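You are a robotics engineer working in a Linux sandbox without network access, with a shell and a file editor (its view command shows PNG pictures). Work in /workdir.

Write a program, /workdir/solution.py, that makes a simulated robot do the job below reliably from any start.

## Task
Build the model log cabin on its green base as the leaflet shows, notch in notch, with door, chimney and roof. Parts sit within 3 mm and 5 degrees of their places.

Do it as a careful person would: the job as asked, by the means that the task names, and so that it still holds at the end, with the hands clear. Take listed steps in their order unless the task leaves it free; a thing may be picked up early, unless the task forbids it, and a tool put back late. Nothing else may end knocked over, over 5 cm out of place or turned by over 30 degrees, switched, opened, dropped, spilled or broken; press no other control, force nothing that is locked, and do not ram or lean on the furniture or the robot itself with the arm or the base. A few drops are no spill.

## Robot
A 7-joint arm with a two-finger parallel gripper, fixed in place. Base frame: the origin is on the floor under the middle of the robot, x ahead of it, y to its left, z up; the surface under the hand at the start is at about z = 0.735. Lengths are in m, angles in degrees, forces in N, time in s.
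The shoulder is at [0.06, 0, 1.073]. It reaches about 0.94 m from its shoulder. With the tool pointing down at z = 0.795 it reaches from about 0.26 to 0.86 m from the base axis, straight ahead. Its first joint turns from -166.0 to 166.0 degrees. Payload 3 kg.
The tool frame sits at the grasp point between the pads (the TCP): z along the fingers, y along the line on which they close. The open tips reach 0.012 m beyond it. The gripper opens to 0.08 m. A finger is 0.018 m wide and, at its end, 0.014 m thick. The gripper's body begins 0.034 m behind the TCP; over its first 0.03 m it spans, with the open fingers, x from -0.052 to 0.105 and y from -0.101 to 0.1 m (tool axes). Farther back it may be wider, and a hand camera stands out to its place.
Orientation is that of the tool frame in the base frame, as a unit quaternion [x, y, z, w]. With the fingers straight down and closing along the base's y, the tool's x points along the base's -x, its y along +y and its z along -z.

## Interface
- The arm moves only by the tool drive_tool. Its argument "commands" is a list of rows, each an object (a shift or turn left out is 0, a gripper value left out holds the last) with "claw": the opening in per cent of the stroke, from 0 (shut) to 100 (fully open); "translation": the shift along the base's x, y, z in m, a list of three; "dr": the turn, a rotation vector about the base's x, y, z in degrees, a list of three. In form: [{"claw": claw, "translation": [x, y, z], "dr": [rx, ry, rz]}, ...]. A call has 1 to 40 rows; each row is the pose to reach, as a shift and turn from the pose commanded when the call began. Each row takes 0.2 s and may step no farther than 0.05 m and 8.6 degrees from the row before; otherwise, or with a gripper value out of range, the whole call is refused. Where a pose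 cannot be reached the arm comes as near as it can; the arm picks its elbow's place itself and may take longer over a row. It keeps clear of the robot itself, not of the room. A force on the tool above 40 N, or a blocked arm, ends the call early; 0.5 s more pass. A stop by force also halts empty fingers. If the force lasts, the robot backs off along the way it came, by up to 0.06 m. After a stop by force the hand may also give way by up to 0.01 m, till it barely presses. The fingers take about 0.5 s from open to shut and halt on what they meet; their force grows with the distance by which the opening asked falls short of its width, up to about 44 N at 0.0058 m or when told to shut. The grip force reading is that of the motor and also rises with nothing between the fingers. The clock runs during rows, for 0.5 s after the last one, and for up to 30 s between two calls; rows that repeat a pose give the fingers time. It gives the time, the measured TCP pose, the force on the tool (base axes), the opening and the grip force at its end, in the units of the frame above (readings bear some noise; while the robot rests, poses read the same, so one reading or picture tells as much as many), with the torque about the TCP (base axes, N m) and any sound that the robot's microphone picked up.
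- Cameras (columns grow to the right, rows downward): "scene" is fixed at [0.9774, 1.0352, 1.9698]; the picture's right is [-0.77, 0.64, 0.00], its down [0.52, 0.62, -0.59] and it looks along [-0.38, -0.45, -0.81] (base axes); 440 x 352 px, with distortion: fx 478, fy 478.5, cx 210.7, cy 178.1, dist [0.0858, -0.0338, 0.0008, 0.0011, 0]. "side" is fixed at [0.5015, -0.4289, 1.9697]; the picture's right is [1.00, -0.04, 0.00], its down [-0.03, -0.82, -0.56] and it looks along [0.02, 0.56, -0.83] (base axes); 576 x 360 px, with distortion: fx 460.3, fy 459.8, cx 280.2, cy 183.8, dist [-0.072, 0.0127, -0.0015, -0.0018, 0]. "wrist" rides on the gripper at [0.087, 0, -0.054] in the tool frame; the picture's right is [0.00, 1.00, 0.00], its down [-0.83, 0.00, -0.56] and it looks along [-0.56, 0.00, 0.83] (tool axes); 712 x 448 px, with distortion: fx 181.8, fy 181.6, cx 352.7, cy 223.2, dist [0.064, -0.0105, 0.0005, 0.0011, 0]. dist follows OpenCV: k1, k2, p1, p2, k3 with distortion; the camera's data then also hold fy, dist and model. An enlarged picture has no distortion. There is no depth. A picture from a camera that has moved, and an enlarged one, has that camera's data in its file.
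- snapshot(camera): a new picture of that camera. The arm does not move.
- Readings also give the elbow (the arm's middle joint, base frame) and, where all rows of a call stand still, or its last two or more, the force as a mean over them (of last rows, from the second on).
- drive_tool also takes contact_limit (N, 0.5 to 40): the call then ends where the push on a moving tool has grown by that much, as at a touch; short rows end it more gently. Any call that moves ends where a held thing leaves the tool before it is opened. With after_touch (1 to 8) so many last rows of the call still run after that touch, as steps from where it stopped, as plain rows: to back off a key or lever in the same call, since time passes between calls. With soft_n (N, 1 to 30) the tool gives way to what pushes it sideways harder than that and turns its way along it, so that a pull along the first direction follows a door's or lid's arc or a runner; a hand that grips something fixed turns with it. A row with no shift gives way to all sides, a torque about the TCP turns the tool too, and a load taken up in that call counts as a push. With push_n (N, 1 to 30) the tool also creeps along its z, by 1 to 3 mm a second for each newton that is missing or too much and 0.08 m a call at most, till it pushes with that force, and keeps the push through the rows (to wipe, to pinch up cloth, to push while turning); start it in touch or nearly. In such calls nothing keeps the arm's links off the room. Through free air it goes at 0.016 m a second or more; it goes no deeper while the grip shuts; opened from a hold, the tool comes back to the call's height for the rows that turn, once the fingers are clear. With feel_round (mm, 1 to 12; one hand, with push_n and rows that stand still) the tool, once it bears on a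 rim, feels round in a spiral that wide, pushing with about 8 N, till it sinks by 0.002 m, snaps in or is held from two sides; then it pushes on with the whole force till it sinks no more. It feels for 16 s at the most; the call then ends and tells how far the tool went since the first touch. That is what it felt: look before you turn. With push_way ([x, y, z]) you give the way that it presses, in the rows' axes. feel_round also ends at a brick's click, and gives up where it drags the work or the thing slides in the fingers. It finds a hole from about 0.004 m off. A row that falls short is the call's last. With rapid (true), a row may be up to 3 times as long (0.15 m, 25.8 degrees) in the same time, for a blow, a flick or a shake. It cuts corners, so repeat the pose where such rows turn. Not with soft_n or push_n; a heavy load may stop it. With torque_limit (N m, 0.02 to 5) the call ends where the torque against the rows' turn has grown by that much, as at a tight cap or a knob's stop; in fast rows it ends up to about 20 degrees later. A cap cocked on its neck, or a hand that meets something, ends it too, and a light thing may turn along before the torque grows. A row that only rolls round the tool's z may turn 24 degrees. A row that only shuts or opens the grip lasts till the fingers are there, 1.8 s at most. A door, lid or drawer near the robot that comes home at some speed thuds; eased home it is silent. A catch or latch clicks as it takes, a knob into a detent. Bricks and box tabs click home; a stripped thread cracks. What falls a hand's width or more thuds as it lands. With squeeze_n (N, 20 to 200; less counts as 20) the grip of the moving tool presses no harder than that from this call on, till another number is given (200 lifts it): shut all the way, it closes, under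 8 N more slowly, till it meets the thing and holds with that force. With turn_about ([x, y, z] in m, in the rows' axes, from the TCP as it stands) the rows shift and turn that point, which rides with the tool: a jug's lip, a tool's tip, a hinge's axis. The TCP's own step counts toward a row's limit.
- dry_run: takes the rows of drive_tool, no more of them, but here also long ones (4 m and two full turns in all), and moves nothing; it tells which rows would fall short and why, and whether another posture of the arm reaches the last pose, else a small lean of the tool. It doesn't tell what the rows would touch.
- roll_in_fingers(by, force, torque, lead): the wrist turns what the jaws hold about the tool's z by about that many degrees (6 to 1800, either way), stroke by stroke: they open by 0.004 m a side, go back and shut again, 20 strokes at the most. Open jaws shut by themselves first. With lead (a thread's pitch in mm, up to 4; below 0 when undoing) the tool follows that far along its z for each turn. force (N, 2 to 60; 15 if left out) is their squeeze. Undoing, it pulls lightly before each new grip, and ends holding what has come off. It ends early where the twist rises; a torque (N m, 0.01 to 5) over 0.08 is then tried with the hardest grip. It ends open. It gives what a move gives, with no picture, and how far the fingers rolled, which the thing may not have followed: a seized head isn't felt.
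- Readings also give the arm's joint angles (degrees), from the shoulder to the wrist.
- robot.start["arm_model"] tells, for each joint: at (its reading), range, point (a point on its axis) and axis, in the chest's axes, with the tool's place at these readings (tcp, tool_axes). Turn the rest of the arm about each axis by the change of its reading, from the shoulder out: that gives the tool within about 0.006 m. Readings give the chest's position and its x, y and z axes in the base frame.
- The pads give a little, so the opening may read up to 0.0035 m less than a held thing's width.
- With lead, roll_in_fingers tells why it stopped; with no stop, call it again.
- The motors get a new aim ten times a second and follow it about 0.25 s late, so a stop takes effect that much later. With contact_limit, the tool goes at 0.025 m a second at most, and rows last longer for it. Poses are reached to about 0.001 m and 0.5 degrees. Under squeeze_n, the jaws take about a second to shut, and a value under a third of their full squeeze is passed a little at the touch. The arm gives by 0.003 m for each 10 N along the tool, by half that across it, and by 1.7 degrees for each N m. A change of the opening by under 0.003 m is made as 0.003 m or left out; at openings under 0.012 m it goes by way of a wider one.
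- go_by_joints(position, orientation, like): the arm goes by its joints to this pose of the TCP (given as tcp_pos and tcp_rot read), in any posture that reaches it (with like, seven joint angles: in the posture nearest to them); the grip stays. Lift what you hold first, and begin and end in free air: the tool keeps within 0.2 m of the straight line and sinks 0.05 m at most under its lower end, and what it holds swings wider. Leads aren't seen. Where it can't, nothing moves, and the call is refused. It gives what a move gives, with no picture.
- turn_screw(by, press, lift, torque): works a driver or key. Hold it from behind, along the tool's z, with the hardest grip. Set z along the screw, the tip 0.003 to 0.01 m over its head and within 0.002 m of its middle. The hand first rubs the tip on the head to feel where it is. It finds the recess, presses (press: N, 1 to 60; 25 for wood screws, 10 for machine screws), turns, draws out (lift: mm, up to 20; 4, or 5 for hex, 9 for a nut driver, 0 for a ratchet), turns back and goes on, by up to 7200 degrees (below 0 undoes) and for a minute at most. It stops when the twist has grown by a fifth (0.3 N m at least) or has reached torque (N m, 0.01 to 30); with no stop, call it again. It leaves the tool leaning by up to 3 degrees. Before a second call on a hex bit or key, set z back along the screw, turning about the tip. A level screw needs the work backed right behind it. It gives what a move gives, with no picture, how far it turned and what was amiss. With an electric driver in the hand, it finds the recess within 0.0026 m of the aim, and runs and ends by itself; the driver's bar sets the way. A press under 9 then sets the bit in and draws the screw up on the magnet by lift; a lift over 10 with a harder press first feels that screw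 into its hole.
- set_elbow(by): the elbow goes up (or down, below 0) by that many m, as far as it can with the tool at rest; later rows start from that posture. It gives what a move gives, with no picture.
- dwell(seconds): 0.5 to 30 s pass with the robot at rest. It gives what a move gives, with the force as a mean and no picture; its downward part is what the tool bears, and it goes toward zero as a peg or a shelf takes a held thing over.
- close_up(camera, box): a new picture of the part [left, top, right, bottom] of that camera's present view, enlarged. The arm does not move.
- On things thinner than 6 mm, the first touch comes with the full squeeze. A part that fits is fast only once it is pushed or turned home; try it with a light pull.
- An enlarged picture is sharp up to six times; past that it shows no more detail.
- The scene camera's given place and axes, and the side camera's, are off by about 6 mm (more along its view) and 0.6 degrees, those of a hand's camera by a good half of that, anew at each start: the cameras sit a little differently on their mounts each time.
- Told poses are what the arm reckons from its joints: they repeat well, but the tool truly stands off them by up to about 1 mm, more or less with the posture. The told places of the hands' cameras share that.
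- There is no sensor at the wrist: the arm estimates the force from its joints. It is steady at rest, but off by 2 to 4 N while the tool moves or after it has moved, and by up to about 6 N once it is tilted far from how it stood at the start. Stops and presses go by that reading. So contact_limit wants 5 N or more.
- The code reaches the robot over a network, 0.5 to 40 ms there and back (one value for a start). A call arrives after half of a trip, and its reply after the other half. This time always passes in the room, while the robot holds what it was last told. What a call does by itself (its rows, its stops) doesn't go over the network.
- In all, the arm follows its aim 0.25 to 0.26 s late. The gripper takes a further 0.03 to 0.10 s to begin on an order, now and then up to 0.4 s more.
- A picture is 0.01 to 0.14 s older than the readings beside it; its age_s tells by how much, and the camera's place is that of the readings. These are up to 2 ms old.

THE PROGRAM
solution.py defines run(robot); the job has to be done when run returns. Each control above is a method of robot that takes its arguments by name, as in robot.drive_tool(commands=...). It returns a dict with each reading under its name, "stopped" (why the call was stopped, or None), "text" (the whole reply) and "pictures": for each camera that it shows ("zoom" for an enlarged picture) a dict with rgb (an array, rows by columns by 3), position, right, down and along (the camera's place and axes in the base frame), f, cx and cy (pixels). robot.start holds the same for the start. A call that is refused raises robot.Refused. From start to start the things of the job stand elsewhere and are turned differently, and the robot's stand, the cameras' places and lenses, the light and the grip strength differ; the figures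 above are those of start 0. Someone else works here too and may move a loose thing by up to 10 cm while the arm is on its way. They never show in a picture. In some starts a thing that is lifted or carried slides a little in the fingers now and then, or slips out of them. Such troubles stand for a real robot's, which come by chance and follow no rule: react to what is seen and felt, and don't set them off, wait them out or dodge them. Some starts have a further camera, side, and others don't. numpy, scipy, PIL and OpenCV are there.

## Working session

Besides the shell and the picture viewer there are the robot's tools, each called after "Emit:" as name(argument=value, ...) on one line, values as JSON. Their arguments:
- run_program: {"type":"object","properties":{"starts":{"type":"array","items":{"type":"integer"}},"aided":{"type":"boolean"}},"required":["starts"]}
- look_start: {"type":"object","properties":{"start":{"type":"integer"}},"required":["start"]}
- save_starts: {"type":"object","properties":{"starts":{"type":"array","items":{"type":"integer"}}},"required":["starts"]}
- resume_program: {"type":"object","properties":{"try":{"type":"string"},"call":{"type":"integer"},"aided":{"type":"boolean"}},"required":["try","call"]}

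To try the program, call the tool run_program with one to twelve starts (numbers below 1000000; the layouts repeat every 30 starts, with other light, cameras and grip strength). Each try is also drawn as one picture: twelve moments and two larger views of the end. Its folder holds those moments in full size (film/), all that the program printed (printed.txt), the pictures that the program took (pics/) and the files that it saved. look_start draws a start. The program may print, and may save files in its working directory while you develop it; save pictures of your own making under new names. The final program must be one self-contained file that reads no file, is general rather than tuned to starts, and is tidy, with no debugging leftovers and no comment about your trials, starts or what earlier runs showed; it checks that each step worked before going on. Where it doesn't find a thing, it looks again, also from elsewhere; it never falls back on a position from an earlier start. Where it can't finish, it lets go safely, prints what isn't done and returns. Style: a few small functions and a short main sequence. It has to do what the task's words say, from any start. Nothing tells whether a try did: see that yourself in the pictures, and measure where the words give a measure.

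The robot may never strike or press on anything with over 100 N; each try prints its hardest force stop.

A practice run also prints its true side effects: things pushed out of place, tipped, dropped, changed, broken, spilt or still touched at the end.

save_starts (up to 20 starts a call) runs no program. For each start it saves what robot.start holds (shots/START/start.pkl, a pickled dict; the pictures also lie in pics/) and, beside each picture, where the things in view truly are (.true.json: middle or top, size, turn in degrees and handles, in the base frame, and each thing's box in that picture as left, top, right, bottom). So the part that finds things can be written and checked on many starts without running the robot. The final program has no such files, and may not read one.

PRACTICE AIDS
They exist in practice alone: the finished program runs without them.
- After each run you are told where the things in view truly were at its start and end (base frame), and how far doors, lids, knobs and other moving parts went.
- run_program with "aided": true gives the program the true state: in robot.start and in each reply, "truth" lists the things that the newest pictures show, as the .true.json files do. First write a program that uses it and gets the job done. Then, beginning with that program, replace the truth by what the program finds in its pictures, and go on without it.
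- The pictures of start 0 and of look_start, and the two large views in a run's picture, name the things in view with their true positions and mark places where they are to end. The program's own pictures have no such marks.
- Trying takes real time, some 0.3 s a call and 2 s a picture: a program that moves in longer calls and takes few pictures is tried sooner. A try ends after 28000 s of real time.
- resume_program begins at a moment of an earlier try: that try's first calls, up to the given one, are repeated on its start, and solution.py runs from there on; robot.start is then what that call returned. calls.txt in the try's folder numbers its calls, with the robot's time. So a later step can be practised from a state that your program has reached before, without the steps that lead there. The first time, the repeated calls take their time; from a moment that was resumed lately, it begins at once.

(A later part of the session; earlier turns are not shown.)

```bash
cd /workdir && cat src/e_site.py src/f_plan.py
```

```text
# ---------------------------------------------------------------- Knowing the table

SLIDES = [(x, z, tilt) for x, z in ((0, 0), (8, 0), (-8, 0), (0, 6)) for tilt in (0, 8, -8)]
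TOPS = {MAT: 9 * MM, BASE: -TABLE * MM}
ROLLS = [pose(x=angle) for angle in (0, 30, -30, 60, -60, 90)]
NEAR_MISSES = {LONG: ROLLS, SHORT: ROLLS, RIDGE: ROLLS, PANEL: [pose(x=angle) for angle in (0, -15, 15)]}


def measure(shape, guesses, view, others, doubts=(4,), slack=FREE):
    """The likeness and pose of the best fit that starts from one of the guesses, with one of the doubts (mm)."""
    fits = [fit(shape, T, [view], doubt * MM, others, slack) for T in guesses for doubt in doubts]
    return max(((likeness(shape, T, [view], others), T) for T in fits), key=lambda found: found[0])


def alike(shape, T):
    """Poses that a part seen roughly at T may truly have."""
    return [T @ change for change in NEAR_MISSES.get(shape, [UPRIGHT])]


def twins(shape, T):
    """The poses in which a part looks just as at T."""
    return [T @ pose(x=x, z=z) for x in (0, 180)[:1 + (shape in LOGS)] for z in (0, 180)]


def squared(shape, T, normal):
    """A log turned about its axis till one of its twelve flat sides faces that way."""
    _, y, z = normal @ T[:3, :3]
    roll = np.degrees(np.arctan2(y, z))
    return T @ pose(x=30 * round(roll / 30) - roll) if shape in LOGS else T


@functools.cache
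def resting_poses(shape):
    return [resting(shape, pose(z=angle) @ rest)
            for rest in RESTS[shape] for angle in range(0, 180 if rest is UPRIGHT else 360, 4)]


def shadow(shape, T):
    return cv2.convexHull(np.float32(apply(T, shape.corners)[:, :2] / MM))


def overlap(a, b):
    """The share of the smaller of two things that the other covers, seen from above."""
    a, b = shadow(*a), shadow(*b)
    return cv2.intersectConvexConvex(a, b)[0] / min(cv2.contourArea(a), cv2.contourArea(b))


class Site:
    """Where things stand: the base, the mat and the leaflet, the parts built in and the loose ones."""

    def __init__(self, base):
        self.base, self.fixtures, self.built, self.sightings, self.loose = base, [], (), [], []
        self.floor = base[2, 3] + TABLE * MM

    @property
    def to_do(self):
        return [step for step in range(len(STEPS)) if step not in self.built]

    @property
    def fixed(self):
        return [(BASE, self.base), *self.fixtures, *[(STEPS[step][0], self.base @ STEPS[step][1]) for step in self.built]]

    def things(self, but=None):
        return self.fixed + [part for part in self.loose if part is not but]

    def ground(self, points):
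        """The height of the table, the mat or the base's plate under each point."""
        heights = np.full(len(points), self.floor)
        for shape, at in self.fixed[::-1]:
            if shape in TOPS:
                local = apply(inv(at), points)[:, :2]
                heights[np.all((local > shape.low[:2]) & (local < shape.high[:2]), axis=1)] = self.floor + TOPS[shape]
        return heights

    def grounded(self, shape, T, view):
        """Slides a pose along the line of sight till the part rests on the ground."""
        points, ray = apply(T, shape.point), (T - view.T)[:3, 3]
        return pose(ray * np.max(self.ground(points) - points[:, 2]) / ray[2]) @ T

    def plausible(self, shape, T):
        """Whether a part could stand at T without being sunk in the table or in a fixed thing."""
        inner = apply(T, shape.inner[::8])
        sunk = [other.distance(apply(inv(at), inner)) < -MM for other, at in self.fixed if other is not MAT]
        return np.mean(np.any([inner[:, 2] < self.floor - 2 * MM, *sunk], axis=0)) < 0.15

    def forget(self, gone):
        self.sightings = [(score, part) for score, part in self.sightings if not gone(part)]
        self.choose()

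    def weed(self):
        """Drops the sightings that are poor or were outdone."""
        self.sightings = [(score, part) for score, part in self.sightings if score > 0.33 and self.holds(part)]
        self.choose()

    def note(self, score, shape, T):
        """Records a sighting and gives the part."""
        self.sightings.append((score, (shape, squared(shape, T, UPRIGHT[2, :3]))))
        self.choose()
        return self.sightings[-1][1]

    def parts(self, shape):
        """The loose parts of a shape; only those on the base, if there are any."""
        parts = [part for part in self.loose if part[0] is shape]
        return [part for part in parts if self.on_base(part)] or parts

    def on_base(self, part):
        return overlap(part, (BASE, self.base)) > 0.15

    def fills(self, part, seat):
        """Whether a part sits in a seat."""
        return any(near(part[1], twin, 2.5, 4) for twin in twins(part[0], self.base @ seat))

    def holds(self, part):
        return any(part is other for other in self.loose)

    def choose(self):
        """Takes the best sightings that don't share a place as the loose parts."""
        left, self.loose = [STEPS[step][0] for step in self.to_do], []
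        for _, part in sorted(self.sightings, key=lambda sighting: -sighting[0]):
            if part[0] in left and all(overlap(part, other) < 0.35 for other in self.loose):
                left.remove(part[0])
                self.loose.append(part)

    def study(self, view, middle, half):
        """Searches a patch of the table (mm in the cabin's frame) for the parts that are still needed."""
        needed = [STEPS[step][0] for step in self.to_do]
        wanted = [(shape, resting_poses(shape), needed.count(shape) + 9) for shape in NAMES if shape in needed]
        for _, shape, T in search(view, self.base @ shift(*middle, TABLE + 5), np.array(half) * MM, wanted):
            score, T = measure(shape, [self.grounded(shape, T, view)], view, self.fixtures, slack=LYING)
            if score > 0.15 and self.plausible(shape, T):
                T = measure(shape, alike(shape, self.grounded(shape, T, view)), view, self.fixtures, [3], LYING)[1]
                score, T = measure(shape, [self.grounded(shape, T, view)], view, self.fixtures, [2], LYING)
                if shape in (*LOGS, PANEL) or abs(T[2, :3]).max() > 0.985:
                    self.note(score * view.holds(apply(T, shape.point)).mean() ** 3, shape, T)


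# ---------------------------------------------------------------- Planning

# By how many mm the fingers may open wider than a part, the best first.
TAKING, LEAVING = np.array([16, 10, 7]), np.array([10, 5])


def clear(movers, things, floor, margin=1.5 * MM):
    """Whether the moving shapes keep a margin to the things and the table."""
    return (all(apply(T, shape.corners)[:, 2].min() > floor + margin for shape, T in movers)
            and not any(touches(*mover, *thing, margin) for mover in movers for thing in things))


def hand_at(T, gap):
    return [(fingers(round(gap)), T), (PALM, T), (CAMERA, T)]


def arm_clear(arm, joints, things, floor):
    """Whether the forearm and the wrist, taken as a row of balls, keep off the tall things and the table."""
    tool, points, _ = arm.forward(joints)
    balls = np.vstack([np.linspace(points[3], points[4], 6), (tool @ shift(z=-200))[:3, 3]])
    return balls[:, 2].min() > floor + 0.09 and all(
        shape.distance(apply(inv(T), balls)).min() > 0.08 for shape, T in things if shape in (EASEL, CHIMNEY))


@functools.cache
def grips(shape):
    """Every way to hold a part: the tool's poses in the part's frame, the widths held and how awkward each is."""
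    best = PINCHES[shape][0][0]
    rows = [(at @ pose(y=pitch) @ pose(z=side) @ shift(z=-depth), width, 15 * norm((at - best)[:3, 3]) + depth / 15)
            for at, width in PINCHES[shape] for pitch in range(0, 360, 15) for side in (0, 180) for depth in (4, 8)]
    return [np.array(column) for column in zip(*rows)]


def strain(arm, T):
    """How awkward tool poses are for the arm; infinite where they are plainly out of its reach."""
    lean = np.degrees(np.arccos(np.clip(-T[..., 2, 2], -1, 1)))
    twist = abs(arm.bearings(T)[1] - arm.limits[6].mean())
    stretch = norm((T @ shift(z=-207))[..., :3, 3] - arm.shoulder, axis=-1)
    return np.where((lean < 62) & (stretch < arm.span), lean / 40 + (twist / np.pi) ** 4, np.inf)


def opening(arm, site, grip, part, gaps, but=None, margin=1.5 * MM):
    """The first of the gaps with which the hand has room to take or leave a part by this grip, or None."""
    T, others = part[1] @ grip, site.things(but)

    def room(tool, gap, things=(part, *others)):
        return clear(hand_at(tool, gap), things, site.floor, margin)

    joints = arm.solve(T) if room(T, gaps[-1]) else None
    if (joints is None or not arm_clear(arm, joints, others, site.floor)
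            or any(arm.solve(away, joints) is None for away in (T @ shift(z=-HOVER), shift(z=LIFT) @ T))
            or not all(room(shift(z=rise) @ T, gaps[-1], others) for rise in (10, 25, LIFT))):
        return None
    return next((gap for gap in gaps if all(room(T @ shift(z=-back), gap) for back in range(0, HOVER + 1, 10))), None)


def release_gap(arm, site, goal):
    """The gap with which the part in the hand can be let go at a pose, or None."""
    shape, held = arm.load
    return opening(arm, site, inv(held), (shape, goal), arm.width + LEAVING, margin=0)


Plan = collections.namedtuple("Plan", "cost part tool gap grip width")


def choose_grip(arm, site, part, goals):
    """The easiest way to take a part such that it can be set at one of the goals, or None.
    A log may be taken a little askew, since it turns to lie flat against the pads."""
    shape, T = part
    rolls = np.array([0, 6, -6, 12, -12] if shape in LOGS else [0])
    starts = np.array([T @ pose(x=roll) for roll in rolls])
    poses, widths, awkward = grips(shape)
    costs = strain(arm, starts[:, None] @ poses) + awkward + abs(rolls[:, None]) / 20
    usable = np.flatnonzero(np.isfinite(costs).any(0))
    costs = costs[:, None, usable] + strain(arm, np.array(goals)[:, None] @ poses[usable])
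    taking = functools.cache(lambda i, k: opening(arm, site, poses[k], (shape, starts[i]), widths[k] + TAKING, part))
    leaving = functools.cache(lambda j, k: opening(arm, site, poses[k], (shape, goals[j]), widths[k] + LEAVING, part))
    order = np.argsort(costs, axis=None)[:np.isfinite(costs).sum()]
    for i, j, n in zip(*np.unravel_index(order, costs.shape)):
        k = usable[n]
        if taking(i, k) and leaving(j, k):
            return Plan(costs[i, j, n], part, starts[i] @ poses[k], taking(i, k), poses[k], widths[k])
    return None


def free_places(site, shape, rest, count=4):
    """Frames on the mat, well away from the cabin, where a part that rests in this way has most room."""
    mat, outline, places = site.fixtures[0][1], apply(resting(shape, rest), shape.point[::10]), []
    others = cKDTree(np.vstack([apply(T, other.point[::4])[:, :2] for other, T in site.things() if other is not MAT]))
    for way in (UPRIGHT, CROSSWISE):
        room = (MAT.high - abs(apply(way, outline)).max(0))[:2] / MM - 15
        for x, y in itertools.product(*(np.linspace(-r, r, int(r / 5) + 1) for r in room)):
            T = mat @ shift(x, y, 9) @ way
            if abs((inv(site.base) @ T)[0, 3]) > 225 * MM:
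                places.append((others.query(apply(T, outline)[:, :2])[0].min(), T))
    chosen = []
    for room, T in sorted(places, key=lambda place: -place[0]):
        if room > 15 * MM and len(chosen) < count and not any(near(T, other, 60, 45) for other in chosen):
            chosen.append(T)
    return [T @ pose(z=half_turn) @ resting(shape, rest) for T in chosen for half_turn in (0, 180)]


def seatings(site, shape, seat):
    """Lists of poses in which a part may be let go into its seat, the best first. Where the arm cannot
    lean as far as the roof does, a panel is set on its upper edge and tips on to the slope."""
    tilts = (0, 7, 14, 21) if shape is PANEL else (0,)
    return [twins(shape, site.base @ seat @ shift(y=35 + tilt / 14) @ pose(x=-tilt) @ shift(y=-35)) for tilt in tilts]


def destinations(arm, site, shape, seat):
    """Lists of poses to bring a part to, the best first: its seat, else a free place on the mat from which
    it can be seated or where a log lies less rolled. Let go just past a flat side, a log rolls on to that side."""
    seats = [] if seat is None else seatings(site, shape, seat)
    yield from seats
    for rest in RESTS[shape]:
        places = [place for place in free_places(site, shape, rest)
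                  if not seats or any(choose_grip(arm, site, (shape, place), goals) for goals in seats)]
        if places and shape not in LOGS:
            yield [shift(z=0.5) @ place for place in places]
        elif places:
            for roll, rise in itertools.product((0, 8, 30, 38, 60, 68, 90), (0.5, 4)):
                yield [shift(z=rise) @ place @ pose(x=x) for place in places for x in {roll, -roll, 180 + roll, 180 - roll}]


def choose_part(arm, site, parts, seat):
    """The plan for that one of the like parts which is easiest to bring nearer to the seat."""
    for goals in destinations(arm, site, parts[0][0], seat):
        plans = [plan for part in parts if (plan := choose_grip(arm, site, part, goals))]
        if plans:
            return min(plans, key=lambda plan: plan.cost)
    raise Trouble(f"no {NAMES[parts[0][0]]} can be gripped")


def choose_goal(arm, site, seat):
    """The best pose to which the part in the hand can be brought."""
    shape, held = arm.load
    for goals in destinations(arm, site, shape, seat):
        for goal in sorted(goals, key=lambda goal: strain(arm, goal @ inv(held))):
            if np.isfinite(strain(arm, goal @ inv(held))) and release_gap(arm, site, goal):
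                return goal
    raise Trouble(f"there is no place for the {NAMES[shape]}")


def hemmed_in(site, part, things):
    """Whether these things leave the hand no room straight over a part's middle."""
    poses, widths, awkward = grips(part[0])
    tools = part[1] @ poses
    plain = np.flatnonzero((tools[:, 2, 2] < -0.97) & (awkward < 0.6))
    return len(plain) and not any(clear(hand_at(tools[k], widths[k] + 10), things, site.floor) for k in plain)


def find_route(arm, site, goal):
    """A free way for the hand and its load: straight up, across by the joints and straight down.
    Gives the pose at the top and the joint angles at the corners of the crossing."""
    things, last = site.things(), arm.solve(goal)

    def free(joints):
        T = arm.forward(joints)[0]
        movers = hand_at(T, arm.gap) + ([(arm.load[0], T @ arm.load[1])] if arm.load else [])
        return clear(movers, things, site.floor, 10 * MM) and arm_clear(arm, joints, things, site.floor)

    def crossing(a, b):
        span = norm((arm.forward(a)[0] - arm.forward(b)[0])[:3, 3]) + 0.12 * abs(a - b).max()
        return all(map(free, np.linspace(a, b, int(span / 0.015) + 2)))

    def drawn_in(T, by):
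        return pose(by * unit((arm.shoulder - T[:3, 3]) * [1, 1, 0])) @ T

    for rise, back in itertools.product((0, 0.02, 0.04, 0.07, 0.11, 0.16, 0.24, 0.33), (0, 0.06, 0.15)):
        height = min(max(arm.T[2, 3], goal[2, 3]), site.floor + 0.2) + rise
        up, down = (pose((0, 0, max(0, height - T[2, 3]))) @ T for T in (arm.T, goal))
        corners = [arm.solve(up, arm.joints), *[arm.solve(drawn_in(T, back)) for T in (up, down) if back],
                   last, arm.solve(down, last)]
        if all(joints is not None for joints in corners):
            del corners[-2]
            if all(map(crossing, corners, corners[1:])):
                return up, corners
    raise Trouble("there is no free way")


def travel(arm, site, goal):
    """Takes the hand to a pose by a free way."""
    if not near(arm.T, goal, 20, 8):
        up, corners = find_route(arm, site, goal)
        if not near(arm.T, up, 3, 1):
            arm.move(up)
        for a, b in zip(corners, corners[1:]):
            span = norm((arm.forward(a)[0] - arm.forward(b)[0])[:3, 3])
            for joints in np.linspace(a, b, int(span / 0.25) + 2)[1:]:
                arm.swing(joints)
    if not near(arm.T, goal, 3, 1):
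        arm.move(goal)


def overlook(arm, site, point, height, yaw):
    """Brings the hand about that high over a point, with the camera looking toward the yaw."""
    outward = unit((point - arm.shoulder) * [1, 1, 0])
    for back, rise in itertools.product((0, 0.06, -0.06, 0.12, 0.18, 0.25), (0, 0.08, 0.16)):
        T = pose(point - back * outward + (0, 0, height + rise), y=180, z=yaw)
        if arm.solve(T) is not None and clear(hand_at(T, arm.gap), site.things(), site.floor, 20 * MM):
            return travel(arm, site, T)
    raise Trouble("a place cannot be looked at")
```

```bash
cd /workdir && cat src/g_job.py src/z_debug.py
```

```text
# ---------------------------------------------------------------- Finding the things

def yaw_of(T):
    return np.degrees(np.arctan2(T[1, 0], T[0, 0]))


def patch(frame, middle, half, top=0):
    """The corners of a patch of the table, given in mm."""
    return apply(frame @ shift(*middle), block((-half[0], half[0]), (-half[1], half[1]), (TABLE, top)))


def base_candidates(arm, view, ground, half):
    found = search(view, ground, half, [(BASE, [pose(z=yaw) for yaw in range(0, 360, 3)], 3)])
    return [T for _, _, T in found]


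def find_base(arm):
    """Finds the base in the scene camera, or else in a sweep of the hand, and checks it from above."""
    level = pose((0, 0, SURFACE - TABLE * MM))
    arm.move(pose((0, 0, max(0, level[2, 3] + HIGH - arm.T[2, 3]))) @ arm.T)
    height, width = arm.robot.start["pictures"]["scene"]["rgb"].shape[:2]
    scene = View(arm.robot.close_up(camera="scene", box=[0, 0, width - 1, height - 1])["pictures"]["zoom"])
    places = [T @ shift(y=-90) @ CROSSWISE for T in base_candidates(arm, scene, level @ shift(x=400), (0.5, 0.8))]
    for place in places + [level @ pose(z=heading) @ shift(x=450) for heading in (45, 0, -45, 90, -90)]:
        with contextlib.suppress(Trouble):
            overlook(arm, Site(level), place[:3, 3], HIGH, yaw_of(place))
            view = arm.look(patch(place, (90, 0), (250, 300)))
            guesses = base_candidates(arm, view, place @ shift(x=90), (0.22, 0.25))
            score, base = measure(BASE, guesses or [place], view, (), [6], (0.05, 0.05, 0.02, 1e-4, 1e-4, 0.5))
            if score > 0.3:
                return base
    raise Trouble("the base is not in sight")


def survey_views(arm, site, y=-90, turned=90):
    """Views of the whole table in patches, each with its middle and its half sizes."""
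    views = []
    for x in (-340, 340, 0):
        overlook(arm, site, (site.base @ shift(x, y))[:3, 3], HIGH, yaw_of(site.base) + turned)
        for middle in ((x, -140), (x, 110)):
            views.append((arm.look(patch(site.base, middle, (300, 180), 60 if x or middle[1] < 0 else 260)), middle, (300, 160)))
    return views


def find_fixtures(site, views):
    """Finds the mat and the leaflet."""
    poses = [pose(z=yaw) for yaw in np.arange(-24, 25, 1.5)]
    found = search(views[-1], site.base @ shift(0, 170, TABLE), (0.25, 0.12), [(LEAFLET, poses, 8)])
    fits = [fit(LEAFLET, T, views, 6 * MM, slack=LEVEL) for _, _, T in found]
    leaflet = max(fits, key=lambda T: likeness(LEAFLET, T, views), default=None)
    if leaflet is None or likeness(LEAFLET, leaflet, views) < 0.3:
        raise Trouble("the leaflet is not in sight")
    mat = fit(MAT, site.base @ shift(12, -49, TABLE), views, 12 * MM, [(BASE, site.base)], LEVEL)
    site.fixtures = [(MAT, mat), (EASEL, leaflet)]


def feel_base(arm, site):
    """Touches the base with the fingertips. Gives how much higher it is than it looked."""
    touch = site.base @ shift(z=12) @ pose(y=180, z=90)
    arm.open(0)
    travel(arm, site, shift(z=20) @ touch)
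    if not arm.reach(shift(z=-18) @ touch, stride=0.002, contact_limit=6):
        raise Trouble("the base was not felt")
    rise = pose((0, 0, (arm.T - touch)[2, 3]))
    arm.move(shift(z=HOVER) @ arm.T)
    return rise


def set_up(arm):
    """Finds the base, calibrates the hand camera on it and finds everything else."""
    site = Site(find_base(arm))
    patches = survey_views(arm, site)
    views = [view for view, _, _ in patches]
    find_fixtures(site, views)
    close = []
    for yaw in (0, 180, 90):
        travel(arm, site, site.base @ shift(13, -30, 170) @ pose(y=180, z=yaw) @ shift(x=-30))
        close.append(arm.look(apply(site.base, BASE.corners)))
    arm.mount, site.base = calibrate(site.base, views + close)
    rise = feel_base(arm, site)
    arm.mount, site = arm.mount @ inv(close[0].T) @ rise @ close[0].T, Site(rise @ site.base)
    for view in views:
        view.T = rise @ view.T
    find_fixtures(site, views)
    for found in patches[:-1]:
        site.study(*found)
    confirm(arm, site)
    return site


def survey(arm, site, attempt):
    """Searches the whole table anew, at each attempt from elsewhere."""
    patches = survey_views(arm, site, *[(-90, 90), (-40, 0), (-40, 180)][attempt % 3])
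    site.forget(lambda part: True)
    for found in patches[:-1]:
        site.study(*found)
    confirm(arm, site)


def look_around(arm, site, point, half=150, turned=0):
    """Looks closely at the table round a point, and replaces what was known of the parts there."""
    heading = np.degrees(np.arctan2(*(point - arm.shoulder)[1::-1]))
    middle = apply(inv(site.base), point)[:2] / MM
    overlook(arm, site, (site.base @ shift(*middle))[:3, 3], 0.11 + half * MM, heading + turned)
    view = arm.look(patch(site.base, middle, (half + 70, half + 70), 40))
    site.forget(lambda part: np.all(abs(apply(inv(site.base) @ part[1], part[0].middle)[:2] / MM - middle) < half - 10))
    site.study(view, middle, (half, half))


def confirm(arm, site):
    """Takes a closer look at the parts that were seen only poorly."""
    visited = []
    for _ in range(8):
        places = [part[1][:3, 3] for score, part in site.sightings if score < 0.52 and site.holds(part)]
        places = [place for place in places if all(norm(place - other) > 0.04 for other in visited)]
        if not places:
            break
        visited.append(places[0])
        with contextlib.suppress(Trouble):
            look_around(arm, site, places[0], 60)
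    site.weed()


# ---------------------------------------------------------------- Building

def sight(arm, site, part):
    """Measures a loose part from where the hand is. Gives the part."""
    shape, T = part
    view = arm.look(apply(T, shape.corners))
    score, seen = measure(shape, alike(shape, T), view, site.things(part), (1.5, 4))
    log("sight", shape, score, seen, view)
    site.forget(lambda other: other is part)
    if score < 0.4:
        raise Trouble(f"the {NAMES[shape]} is not where it was")
    return site.note(score + 0.3, shape, seen)


def measure_load(arm, view):
    """Measures how the part lies in the fingers."""
    shape, held = arm.load
    score, T = measure(shape, [arm.T @ held], view, (), (0.6, 1.5, 3))
    if score < 0.5:
        slid = [arm.T @ shift(x=x, z=z) @ pose(y=tilt) @ held for x, z, tilt in SLIDES]
        score, T = measure(shape, [*slid, *alike(shape, T)], view, (), (1, 4))
    log("load", shape, score, T, view, inv(arm.T) @ T @ inv(held))
    if score < 0.3:
        raise Trouble(f"the {NAMES[shape]} does not show in the fingers")
    arm.load = shape, inv(arm.T) @ squared(shape, T, arm.T[:3, 1])


def measure_cabin(site, view, part):
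    """Measures where the cabin stands, in a view that this part hides some of."""
    score, base = measure(cabin(site.built), [site.base], view, [part], [2], STEADY)
    log("base", BASE, score, base, view, inv(site.base) @ base)
    if score > 0.25:
        site.base = base


def take(arm, site, parts, seat):
    """Picks up the handiest of some like parts, after a look at it from just above."""
    plan = choose_part(arm, site, parts, seat)
    shape = plan.part[0]
    for _ in range(3):
        arm.open(plan.gap)
        travel(arm, site, plan.tool @ shift(z=-HOVER))
        part = sight(arm, site, plan.part)
        if near(part[1], plan.part[1], 2, 2):
            break
        plan = choose_part(arm, site, [part], seat)
        if near(arm.T, plan.tool @ shift(z=-HOVER), 10, 8):
            arm.open(plan.gap)
            break
    else:
        raise Trouble(f"the {NAMES[shape]} does not stay put")
    tool = part[1] @ inv(plan.part[1]) @ plan.tool
    log("take", shape, plan.cost, tool, None, plan.grip)
    arm.move(tool @ shift(z=-35))
    arm.move(tool, contact_limit=8)
    site.forget(lambda other: other is part)
    arm.grip(shape, inv(plan.grip), plan.width)
    arm.move(shift(z=LIFT) @ arm.T)
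    measure_load(arm, arm.look(apply(arm.T @ arm.load[1], shape.corners)))


def line_up(arm, site, goal):
    """Brings the part in the hand just over a pose (in the cabin's frame), by sight of both.
    Gives the tool's pose that puts it there and the gap with which to let go."""
    shape = arm.load[0]
    travel(arm, site, shift(z=25) @ site.base @ goal @ inv(arm.load[1]))
    for _ in range(4):
        view = arm.look(np.vstack([apply(arm.T @ arm.load[1], shape.corners), apply(site.base, BASE.corners)]))
        measure_load(arm, view)
        measure_cabin(site, view, (shape, arm.T @ arm.load[1]))
        tool, gap = site.base @ goal @ inv(arm.load[1]), release_gap(arm, site, site.base @ goal)
        if not gap:
            raise Trouble(f"the fingers have no room to set the {NAMES[shape]} down")
        steady = near(arm.T, shift(z=25) @ tool, 3, 1.5)
        arm.move(shift(z=15 if steady else 25) @ tool)
        if steady:
            return tool, gap
    raise Trouble(f"the {NAMES[shape]} does not hold still in the fingers")


def set_down(arm, site, seat):
    """Lowers the part in the hand into the seat, or else on to the mat, lets it go and looks where it lies."""
    shape, goal = arm.load[0], inv(site.base) @ choose_goal(arm, site, seat)
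    tool, gap = line_up(arm, site, goal)
    stopped = arm.reach(shift(z=6) @ tool, contact_limit=6) or arm.reach(tool, stride=0.002, contact_limit=6)
    log("down", shape, stopped, arm.T @ arm.load[1], None, inv(tool) @ arm.T)
    if (arm.T - tool)[2, 3] > 2.5 * MM:
        raise Trouble(f"the {NAMES[shape]} does not go down")
    arm.release(gap)
    arm.move(arm.T @ shift(z=-HOVER))
    view = arm.look(np.vstack([apply(site.base @ goal, shape.corners), apply(site.base, BASE.corners)]))
    measure_cabin(site, view, (shape, site.base @ goal))
    score, T = measure(shape, alike(shape, site.base @ goal), view, site.fixed, (1.5, 4))
    log("seated", shape, score, T, view, inv(site.base @ goal) @ T)
    if score < 0.4:
        raise Trouble(f"the {NAMES[shape]} is not where it was let go")
    site.note(score + 0.3, shape, T)


def recover(arm, site):
    """Backs off after a failed step and, if the hand is empty, looks at what lies under it."""
    arm.reach(arm.T)
    if arm.load:
        arm.reach(shift(z=LIFT if arm.T[2, 3] < site.floor + 0.25 else 0) @ arm.T)
    elif arm.T[2, 3] < site.floor + HIGH:
        point = arm.T[:3, 3]
        arm.open(min(arm.gap + 8, 80))
        arm.reach(arm.T @ shift(z=-HOVER))
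        look_around(arm, site, point)
        site.weed()


def in_the_way(site, shape, seat):
    """The loose parts that lie on the base, or that the hand could no longer get at once this seat is filled."""
    return [part for part in site.loose if site.on_base(part) and part[0] is not shape
            or hemmed_in(site, part, [*site.fixed, (shape, site.base @ seat)]) and not hemmed_in(site, part, site.fixed)]


def advance(arm, site, shape, seat, attempt):
    """Makes one move toward filling a seat: clears a part out of the way, or brings one nearer to the seat."""
    if not arm.load:
        if not site.parts(shape) or attempt % 5 == 4:
            survey(arm, site, attempt)
        if not site.parts(shape):
            raise Trouble(f"no {NAMES[shape]} is in sight")
        parts = attempt < 3 and in_the_way(site, shape, seat)[:1] or site.parts(shape)
        take(arm, site, parts, seat if parts[0][0] is shape else None)
    set_down(arm, site, seat if arm.load[0] is shape else None)


def build_in(arm, site, step):
    """Works at one of the leaflet's steps till its part is seen in its seat."""
    shape, seat = STEPS[step]
    for attempt in range(14):
        try:
            advance(arm, site, shape, seat, attempt)
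        except Trouble as trouble:
            print(f"Trying again: {trouble}")
            with contextlib.suppress(Trouble):
                recover(arm, site)
        if any(site.fills(part, seat) for part in site.parts(shape)):
            site.built += (step,)
            return site.forget(lambda part: site.fills(part, seat))
    raise Trouble(f"the {NAMES[shape]} could not be seated")


def build(arm, site):
    while site.to_do:
        build_in(arm, site, site.to_do[0])


def run(robot):
    arm = Arm(robot)
    site = set_up(arm)
    log("setup", BASE, 0, site.base, None, arm.mount, site)
    try:
        build(arm, site)
    except Trouble as trouble:
        print(f"Not done: {trouble}")
    arm.reach(shift(z=100) @ arm.T)


import pickle as _pickle
_S = {"n": 0, "log": [], "calls": 0, "snaps": []}
_np = np.set_printoptions(suppress=True, linewidth=200)
_KEY = {globals()[k]: k for k in "BASE MAT LEAFLET EASEL LONG SHORT RIDGE GABLE PANEL DOOR CHIMNEY".split()}


def _show(T):
    import warnings
    warnings.simplefilter("ignore")
    return np.r_[T[:3, 3] * 1e3, Rotation.from_matrix(T[:3, :3]).as_euler("xyz", degrees=True)].round(1)


def _say(*words):
    with open("log.txt", "a") as f:
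        print(f"c{_S['calls']}", *words, file=f)


def log(tag, shape, score, T, view=None, extra=None, site=None):
    if site:
        _S["B"] = site.base
        for sc, part in site.sightings:
            if site.holds(part):
                _say("   ", NAMES[part[0]], round(sc, 2), _show(inv(site.base) @ part[1]))
    B = np.eye(4) if site or "B" not in _S else _S["B"]
    _say(tag, NAMES.get(shape, ""), round(score, 2) if isinstance(score, float) else str(score)[:40], _show(inv(B) @ T),
         "" if extra is None else _show(extra), "" if view is None else f"pic{view.number}")
    if view is not None:
        _S["log"].append((tag, _KEY[shape], T, view.number, view.T))
        _pickle.dump(_S["log"], open("log.pkl", "wb"))


_init, _print, _build_in, _run = View.__init__, print, build_in, run


def print(*a, **k):
    if "file" not in k:
        _say(*a)
    _print(*a, **k)


def _counted(self, *a, **k):
    _init(self, *a, **k)
    self.number = _S["n"]
    _S["n"] += 1


View.__init__ = _counted


def build_in(arm, site, step):
    _S["snaps"].append(dict(calls=_S["calls"], what='make room', base=site.base, mount=arm.mount, eye=arm.eye, built=len(site.built),
                            lens={k: v for k, v in arm.lens.items() if k != "rgb"}, size=arm.lens["rgb"].shape,
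                            start={k: arm.robot.start[k] for k in ("arm_model", "chest position") if k in arm.robot.start},
                            T=arm.T, joints=arm.joints, gap=arm.gap,
                            fixtures=[(_KEY[s], T) for s, T in site.fixtures],
                            loose=[(sc, _KEY[p[0]], p[1]) for sc, p in site.sightings if site.holds(p)]))
    _pickle.dump(_S["snaps"], open("snaps.pkl", "wb"))
    _build_in(arm, site, step)


class _Robot:
    def __init__(self, robot):
        self._r, self.start, self.Refused = robot, robot.start, robot.Refused

    def __getattr__(self, name):
        def call(**k):
            _S["calls"] += 1
            reply = getattr(self._r, name)(**k)
            if reply.get("stopped") or "sound" in reply["text"].lower():
                _say("  !", name, str(reply.get("stopped"))[:70], reply.get("contact_force"), reply.get("finger_gap"),
                     [line[:80] for line in reply["text"].splitlines() if "sound" in line.lower()])
            return reply
        return call


def _restore(robot, snap):
    robot.start = dict(robot.start, **snap["start"], pictures={"wrist": dict(snap["lens"], rgb=np.zeros(snap["size"]))})
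    arm = Arm(robot)
    arm.eye, arm.mount = snap["eye"], snap["mount"]
    site = Site(snap["base"])
    site.fixtures, site.built = [(globals()[k], T) for k, T in snap["fixtures"]], tuple(range(snap["built"]))
    for sc, k, T in snap["loose"]:
        site.note(sc, globals()[k], T)
    _S["B"], _S["calls"] = site.base, snap["calls"]
    return arm, site


def run(robot):
    _run(_Robot(robot))
```

```bash
cd /workdir && cat lib.py ov.py mkres.py ed.py mk.sh; ls; ls runs | tail -20
```

```text
import sys,time,glob,os,pickle,warnings; warnings.simplefilter('ignore')
for f in sorted(glob.glob('/workdir/src/*.py')): exec(compile(open(f).read(),f,'exec'))
from dv import load; from mont import mont; from truthlib import truth
np.set_printoptions(suppress=True,linewidth=200)
NAME={globals()[k]:k for k in 'BASE MAT LEAFLET EASEL LONG SHORT RIDGE GABLE PANEL DOOR CHIMNEY PALM CAMERA'.split()}
KIND={'long toy log':LONG,'short toy log':SHORT,'toy gable':GABLE,'toy roof panel':PANEL,'toy ridge pole':RIDGE,'toy chimney':CHIMNEY}
def show(T): return np.r_[T[:3,3]*1e3,Rotation.from_matrix(T[:3,:3]).as_euler('xyz',degrees=True)].round(1)
def start(s): return pickle.load(open(f'/workdir/shots/{s%30}/start.pkl','rb'))
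def wrist_view(p,s,mount=np.eye(4),gap=80):
    st=start(s); T=pose(st['tcp_pos']); T[:3,:3]=Rotation.from_quat(st['tcp_rot']).as_matrix()
    tool=camera_pose(p)@inv(inv(T)@camera_pose(st['pictures']['wrist']))
    v=View(p,mount,[(fingers(gap),tool),(PALM,tool@shift(z=-2))]); v.rgb=p['rgb']; v.tool=tool; return v
def draw(v,items,s=1,im=None,col=(255,255,0)):
    if im is None: im=cv2.resize(v.rgb[:,:,::-1],None,fx=s,fy=s,interpolation=cv2.INTER_CUBIC)
    for shape,T in items:
        i=v.visible(shape,T,[o for o in items if o[1] is not T])
        for p in v.project(apply(T,shape.point[i]))[0]: cv2.circle(im,tuple(np.round(((p+.5)*s-.5)*8).astype(int)),6,col,-1,cv2.LINE_AA,3)
    return im
def zooms(run): return [load(f) for f in sorted(glob.glob(f'/workdir/runs/{run}/pics/*zoom.png'))]
def truebase(s):
    b=[t for t in truth(s%30) if 'base' in t['name']][0]
    return pose((*b['centre'][:2],.762),z=b['yaw'])@pose((-.0135,0,0))

def getsite(s):
    f=sorted(glob.glob(f'/workdir/runs/*_start{s}/snaps.pkl')); f=[x for x in f if pickle.load(open(x,'rb'))[0]['built']==0]
    if not f: return pickle.load(open(f'/workdir/tmp/site_{s}.pkl','rb'))
    n=pickle.load(open(f[-1],'rb'))[0]; return n['base'],n['fixtures'],[(k,T) for _,k,T in n['loose']]
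# ov.py RUN picN... : overlay logged fits
exec(open('lib.py').read())
run=sys.argv[1]; s=int(run.split('start')[1]); L=pickle.load(open(f'runs/{run}/log.pkl','rb')); files=sorted(glob.glob(f'runs/{run}/pics/*zoom.png'))
ims=[]
for n in map(int,[a for a in sys.argv[2:] if a.isdigit()]):
    p=load(files[n]); v=View(p); v.rgb=p['rgb']; items=[]
    for tag,k,T,m,VT in L:
        if m==n: v.T=VT; items.append((globals()[k],T))
    im=draw(v,items if 'raw' not in sys.argv else [],1); cv2.putText(im,str(n),(5,20),0,.7,(255,255,255),2); ims.append(im)
W=1500; k=1 if len(ims)==1 else 2 if len(ims)<5 else 3; w=W//k
ims=[cv2.resize(i,None,fx=min(w/i.shape[1],w*.8/i.shape[0]),fy=min(w/i.shape[1],w*.8/i.shape[0]),interpolation=cv2.INTER_AREA) for i in ims]
h=max(i.shape[0] for i in ims); out=np.zeros((h*-(-len(ims)//k),W,3),np.uint8)
for n,i in enumerate(ims): out[n//k*h:n//k*h+i.shape[0],n%k*w:n%k*w+i.shape[1]]=i
cv2.imwrite('tmp/ov.png',out)
# mkres.py RUN CALLS [exp.py]: solution.py that resumes at the snapshot taken at that call; no CALLS lists them
import sys,pickle,glob,base64
run=sys.argv[1]; snaps=pickle.load(open(f'runs/{run}/snaps.pkl','rb'))
if len(sys.argv)==2: print([(s['calls'],s['built']) for s in snaps if s['what']=='make room']); sys.exit()
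snap=[s for s in snaps if s['calls']<=int(sys.argv[2])][-1]
src=''.join(open(f).read() for f in sorted(glob.glob('src/*.py')))
src+=f'\n\nimport base64\n_SNAP=_pickle.loads(base64.b64decode({base64.b64encode(pickle.dumps(snap))!r}))\n'
src+=open(sys.argv[3]).read() if len(sys.argv)>3 else '''
def run(robot):
    arm, site = _restore(_Robot(robot), _SNAP)
    build(arm, site)
'''
open('solution.py','w').write(src); print(snap['calls'],snap['built'])
def sub(p,*pairs):
    p='/workdir/src/'+p+'.py'; s=open(p).read()
    for a,b in pairs:
        assert a in s,(p,a)
        s=s.replace(a,b)
    open(p,'w').write(s)
def between(p,a,b,new):
    p='/workdir/src/'+p+'.py'; s=open(p).read(); i=s.index(a); j=s.index(b,i) if b else len(s); open(p,'w').write(s[:i]+new+s[j:])
cat /workdir/src/*.py > /workdir/solution.py
devlib.py
dims.py
dv.py
ed.py
exp.py
exp10.py
lib.py
log.txt
mk.sh
mkres.py
mont.py
old
ov.py
pics
runs
shots
solution.py
src
start0
t1.py
t10.py
t11.py
t12.py
t13.py
t14.py
t15.py
t16.py
t17.py
t18.py
t19.py
t2.py
t3.py
t4.py
t5.py
t6.py
t7.py
t8.py
t9.py
tmp
truthlib.py
010_start1
010_start10
010_start12
010_start16
010_start18
010_start22
010_start24
010_start26
010_start7
011_start0
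012_start0
013_start0
014_start0
015_start0
016_start0
016_start16
017_start0
017_start1
017_start10
017_start12
```

```bash
cd /workdir && for s in 0 1 10 12; do echo == $s; wc -l runs/017_start$s/log.txt; done; sed -n 1,75p runs/017_start0/log.txt | cut -c1-170; cat t17.py
```

```text
== 0
119 runs/017_start0/log.txt
== 1
96 runs/017_start1/log.txt
== 10
117 runs/017_start10/log.txt
== 12
125 runs/017_start12/log.txt
c28   ! drive_tool stopped in row 16: the force on the tool changed by as much as was ask [1.3, 1.6, 0.7] 0.0 []
c29     long log 0.62 [-228.7  -19.9   -5.5   -0.    -0.8   -0.3]
c29     long log 0.6 [-228.5   30.2   -5.6   -0.    -0.3   -0.1]
c29     long log 0.55 [-392.9  135.9  -10.1    0.     2.9  144.7]
c29     roof panel 0.62 [-458.   -41.6  -15.2    1.3    6.3  170.1]
c29     door 0.71 [-379.7   50.6  -17.8    1.3   -0.2 -178.5]
c29     roof panel 0.63 [ 405.2 -129.9   -9.9   -4.1    1.5   96.3]
c29     short log 0.6 [252.3 -19.7  -5.9  -0.    0.2   0.1]
c29     gable 0.68 [252.5  30.   -5.9   0.5  -0.1  -0.1]
c29     gable 0.61 [252.5  79.7  -5.7   0.7  -0.3  -0.1]
c29     chimney 0.64 [410.3  34.8 -17.6  -1.1  -0.7 114.2]
c29     long log 0.6 [-227.2 -170.    -5.3   -0.    -0.4    0. ]
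c29     long log 0.59 [-227.6 -119.8   -5.5   -0.    -0.5   -0.1]
c29     long log 0.56 [-227.2  -70.    -4.7  -30.    -0.8   -0.1]
c29     short log 0.64 [ 251.1 -169.8   -5.2   -0.     0.6    0.1]
c29     short log 0.61 [250.5 -69.9  -4.7  -0.    1.1   0.3]
c29     short log 0.6 [ 250.9 -119.7   -5.5   -0.     0.5    0.2]
c29     ridge pole 0.56 [  11.6 -159.9   -7.9   -0.    -1.9    0. ]
c29 setup  0 [530.9 428.  762.2   0.   -0.  -45. ] [ 1.8 -2.4  0.3 -0.   0.2 -0.1] 
c33 sight long log 0.69 [-227.8   29.8   -6.1   -2.4   -0.3   -0.1]  pic11
c33 take long log 0.28 [-227.8   29.8   -2.1  180.    -0.3   -0.1] [ -0.   0.   4. 180.   0.   0.] 
c38 load long log 0.62 [-227.7   29.6   34.2    2.6   -0.    -0.1] [ 0.2 -0.1 -0.   2.2 -0.4 -0.1] pic12
c41 load long log 0.61 [-0.5 44.4 33.9  2.  -0.1 -0.2] [0.3 0.3 3.5 2.1 0.  0.1] pic13
c41 base  0.74 [-0.2  0.2 -0.   0.  -0.  -0. ] [-0.2  0.2 -0.   0.  -0.  -0. ] pic13
c43 load long log 0.6 [ 0.5 45.2 37.4  2.1 -0.1 -0.1] [ 0.2  0.5  0.1  2.2 -0.   0. ] pic14
c43 base  0.74 [ 0.1 -0.2 -0.1  0.  -0.  -0. ] [ 0.3 -0.3 -0.1  0.  -0.   0. ] pic14
c46 down long log None [-0.4 45.4 12.1 -0.2 -0.  -0.2] [-0.5 -0.6  0.1 -0.2  0.   0.2] 
c49 base  0.73 [ 0.1  0.2  0.1  0.  -0.  -0.1] [ 0.1  0.4  0.2  0.  -0.  -0.1] pic15
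c49 seated long log 0.7 [-0.  45.6 12.5  0.5 -0.2 -0.2] [-0.2  0.4  0.1  0.5 -0.2 -0.1] pic15
c54 sight long log 0.75 [-227.8 -170.    -6.5    2.4   -0.1   -0. ]  pic16
c54 take long log 0.83 [-264.4 -169.9   -2.6  180.    -0.1   -0. ] [-36.6   0.    4.  180.    0.    0. ] 
c59 load long log 0.57 [-228.2 -170.2   33.4    2.2   -0.1    0.3] [-0.   0.   0.1  1.8  0.1 -0.3] pic17
c63 load long log 0.55 [  0.6 -44.3  37.6   3.4  -0.1  -0.3] [-0.   0.3 -0.2  3.3  0.1  0. ] pic18
c63 base  0.62 [-0.1  0.   0.3  0.  -0.  -0.1] [-0.3 -0.2  0.2 -0.  -0.  -0. ] pic18
c66 down long log None [  0.  -44.5  12.4   0.1  -0.1  -0.2] [ 0.2 -0.5  0.2  0.1  0.1  0. ] 
c69 base  0.66 [ 0.1  0.   0.   0.  -0.  -0.1] [ 0.3 -0.  -0.3 -0.  -0.   0.1] pic19
c69 seated long log 0.74 [  0.1 -44.4  12.4   1.4  -0.1  -0.1] [ 0.1  0.6  0.   1.4 -0.1 -0.1] pic19
c74 sight short log 0.68 [ 251.9 -120.4   -6.3    1.5   -0.1   -0.1]  pic20
c74 take short log 0.31 [ 251.9 -120.4   -2.3  180.    -0.1   -0.1] [ -0.   0.   4. 180.   0.   0.] 
c79 load short log 0.62 [ 252.5 -120.7   34.4    3.2   -0.1   -0.1] [-0.2  0.1 -0.1  3.1 -0.2  0. ] pic21
c82 load short log 0.72 [ 59.4   0.6  49.9  -1.6   0.1 -89.8] [-0.1  0.  -0.2 -1.9 -0.2 -0. ] pic22
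c82 base  0.61 [-0.   0.3 -0.2  0.  -0.  -0.1] [-0.1  0.3 -0.2 -0.   0.  -0. ] pic22
c85 down short log None [ 60.2   0.9  24.7   0.2   0.1 -89.7] [-0.7 -0.2 -0.3  0.2 -0.1 -0.4] 
c88 base  0.62 [ 0.2  0.4 -0.1 -0.  -0.  -0.1] [ 0.2  0.1  0.1 -0.   0.   0. ] pic23
c88 seated short log 0.69 [ 60.2   1.1  24.8  -2.   -0.1 -89.8] [-0.8  0.   0.3 -2.  -0.1  0.3] pic23
c93 sight short log 0.67 [ 252.  -170.2   -6.2  -26.2   -0.1   -0.1]  pic24
c93 take short log 1.06 [ 252.  -170.2   -2.2  180.    -0.1   -0.1] [  -0.    -2.     3.5 -150.    -0.     0. ] 
c98 load short log 0.56 [ 251.8 -170.1   33.2  -25.4   -0.1   -0.1] [-0.6  0.2  0.4  4.7  0.  -0. ] pic25
c105 load short log 0.64 [-58.6   1.   47.9  12.6  -0.1 -90.6] [-0.5  1.   3.  12.6  0.1  0.1] pic26
c105 base  0.53 [-0.2  0.3  0.  -0.  -0.   0.1] [-0.4 -0.1  0.1 -0.   0.   0.1] pic26
c108   ! drive_tool stopped in row 4: the force on the tool changed by as much as was aske [0.3, 1.4, 0.5] 0.022 []
c108 down short log stopped in row 4: the force on the tool  [-60.5   0.2  29.    0.   -0.1 -89.7] [ 0.  -2.  -4.   0.  -0.  -0.3] 
c108 Trying again: the short log does not go down
c112 load short log 0.63 [-60.8   0.2  49.3  11.8  -0.  -90. ] [-0.   1.8  0.3 11.8 -0.1 -0.1] pic27
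c112 base  0.55 [-0.4  0.2 -0.  -0.  -0.   0.1] [-0.2 -0.1 -0.  -0.   0.   0. ] pic27
c115   ! drive_tool stopped in row 3: the force on the tool changed by as much as was aske [0.6, 0.4, 0.8] 0.022 []
c115 down short log stopped in row 3: the force on the tool  [-60.9  -0.   28.7  -0.   -0.  -90. ] [ 0.1 -1.7 -3.8 -0.   0.1  0.1] 
c115 Trying again: the short log does not go down
c119 load short log 0.64 [-60.5  -0.1  48.8  11.5   0.4 -89.6] [-0.1  1.4  0.  11.5  0.1  0. ] pic28
c119 base  0.55 [-0.3  0.3 -0.1 -0.  -0.   0.1] [ 0.1  0.1 -0.  -0.   0.   0. ] pic28
c122   ! drive_tool stopped in row 4: the force on the tool changed by as much as was aske [-0.5, 1.4, 0.3] 0.022 []
c122 down short log stopped in row 4: the force on the tool  [-59.7   0.9  28.9   0.1  -0.1 -89.7] [-0.7 -2.7 -3.5  0.1 -0.  -0.2] 
c122 Trying again: the short log does not go down
c126 load short log 0.67 [-60.5   0.2  49.5  10.7   0.2 -90.2] [ 0.1  1.5  0.2 10.9 -0.   0. ] pic29
c126 base  0.57 [-0.3  0.4 -0.1 -0.  -0.   0.1] [-0.1  0.1 -0.1 -0.   0.  -0. ] pic29
c129   ! drive_tool stopped in row 4: the force on the tool changed by as much as was aske [-0.9, 0.7, 1.5] 0.022 []
c129 down short log stopped in row 4: the force on the tool  [-60.7   1.5  28.8   0.1  -0.1 -89.8] [-1.1 -1.9 -3.9  0.1 -0.  -0.2] 
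c129 Trying again: the short log does not go down
c133 load short log 0.63 [-60.6   0.3  49.1  11.6  -0.  -89.7] [-0.2  1.7 -0.  11.5 -0.1  0. ] pic30
c133 base  0.54 [-0.4  0.4 -0.2 -0.  -0.   0. ] [-0.1 -0.  -0.1 -0.   0.  -0. ] pic30
c136   ! drive_tool stopped in row 4: the force on the tool changed by as much as was aske [-0.7, -0.5, 1.7] 0.022 []
c136 down short log stopped in row 4: the force on the tool  [-60.9   0.5  28.9   0.1  -0.  -89.7] [-0.1 -1.9 -4.1  0.1 -0.1 -0.2] 
c136 Trying again: the short log does not go down
c140 load short log 0.68 [-60.6   0.1  49.    9.7   0.  -89.7] [ 0.1  1.   0.3  9.6 -0.   0. ] pic31
c140 base  0.58 [-0.3  0.4 -0.1 -0.  -0.   0. ] [ 0.1  0.   0.1 -0.   0.  -0. ] pic31
exec(open('lib.py').read())
run='011_start0'; L=pickle.load(open(f'runs/{run}/log.pkl','rb')); files=sorted(glob.glob(f'runs/{run}/pics/*zoom.png'))
data=[]
for tag,k,T,m,VT in L:
    if k in('LONG','SHORT') and m<40:
        v=wrist_view(load(files[m]),0,gap=22 if tag=='load' else 36); v.T=VT; data.append((tag,k,T,v))
for r,cut,w in ((12,5.6,25.4),(12,6.0,25.4),(12,6.3,25.4),(12,6.6,25.4),(11.9,6.2,25.4),(12,6.2,25),(12,6.2,25.8),(12,6.2,26.2),(12.1,6.2,25.4)):
    M={'LONG':Shape(log=notched(90,r,60,w,(-cut,cut))),'SHORT':Shape(log=notched(75,r,45,w,(-cut,cut)))}
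    R=[];S=[];Z=[]
    for tag,k,T,v in data:
        roll=np.degrees(np.arctan2(T[2,1],T[2,2])); T0=T@pose(x=30*round(roll/30)-roll)
        F=fit(M[k],T0,[v],2*MM); S.append(likeness(M[k],F,[v])); R.append(show(inv(T0)@F)[3]); 
        if tag=='sight': Z.append(F[2,3]*1e3)
    print(r,cut,w,np.mean(S).round(3),np.std(R).round(1),np.round(R,0),np.mean(Z).round(2))
```

```bash
cd /workdir && python ov.py 017_start0 24 25 26 27 raw && cp tmp/ov.png tmp/ov_raw.png && python ov.py 017_start0 24 25 26 27
```

```text
(no output)
```

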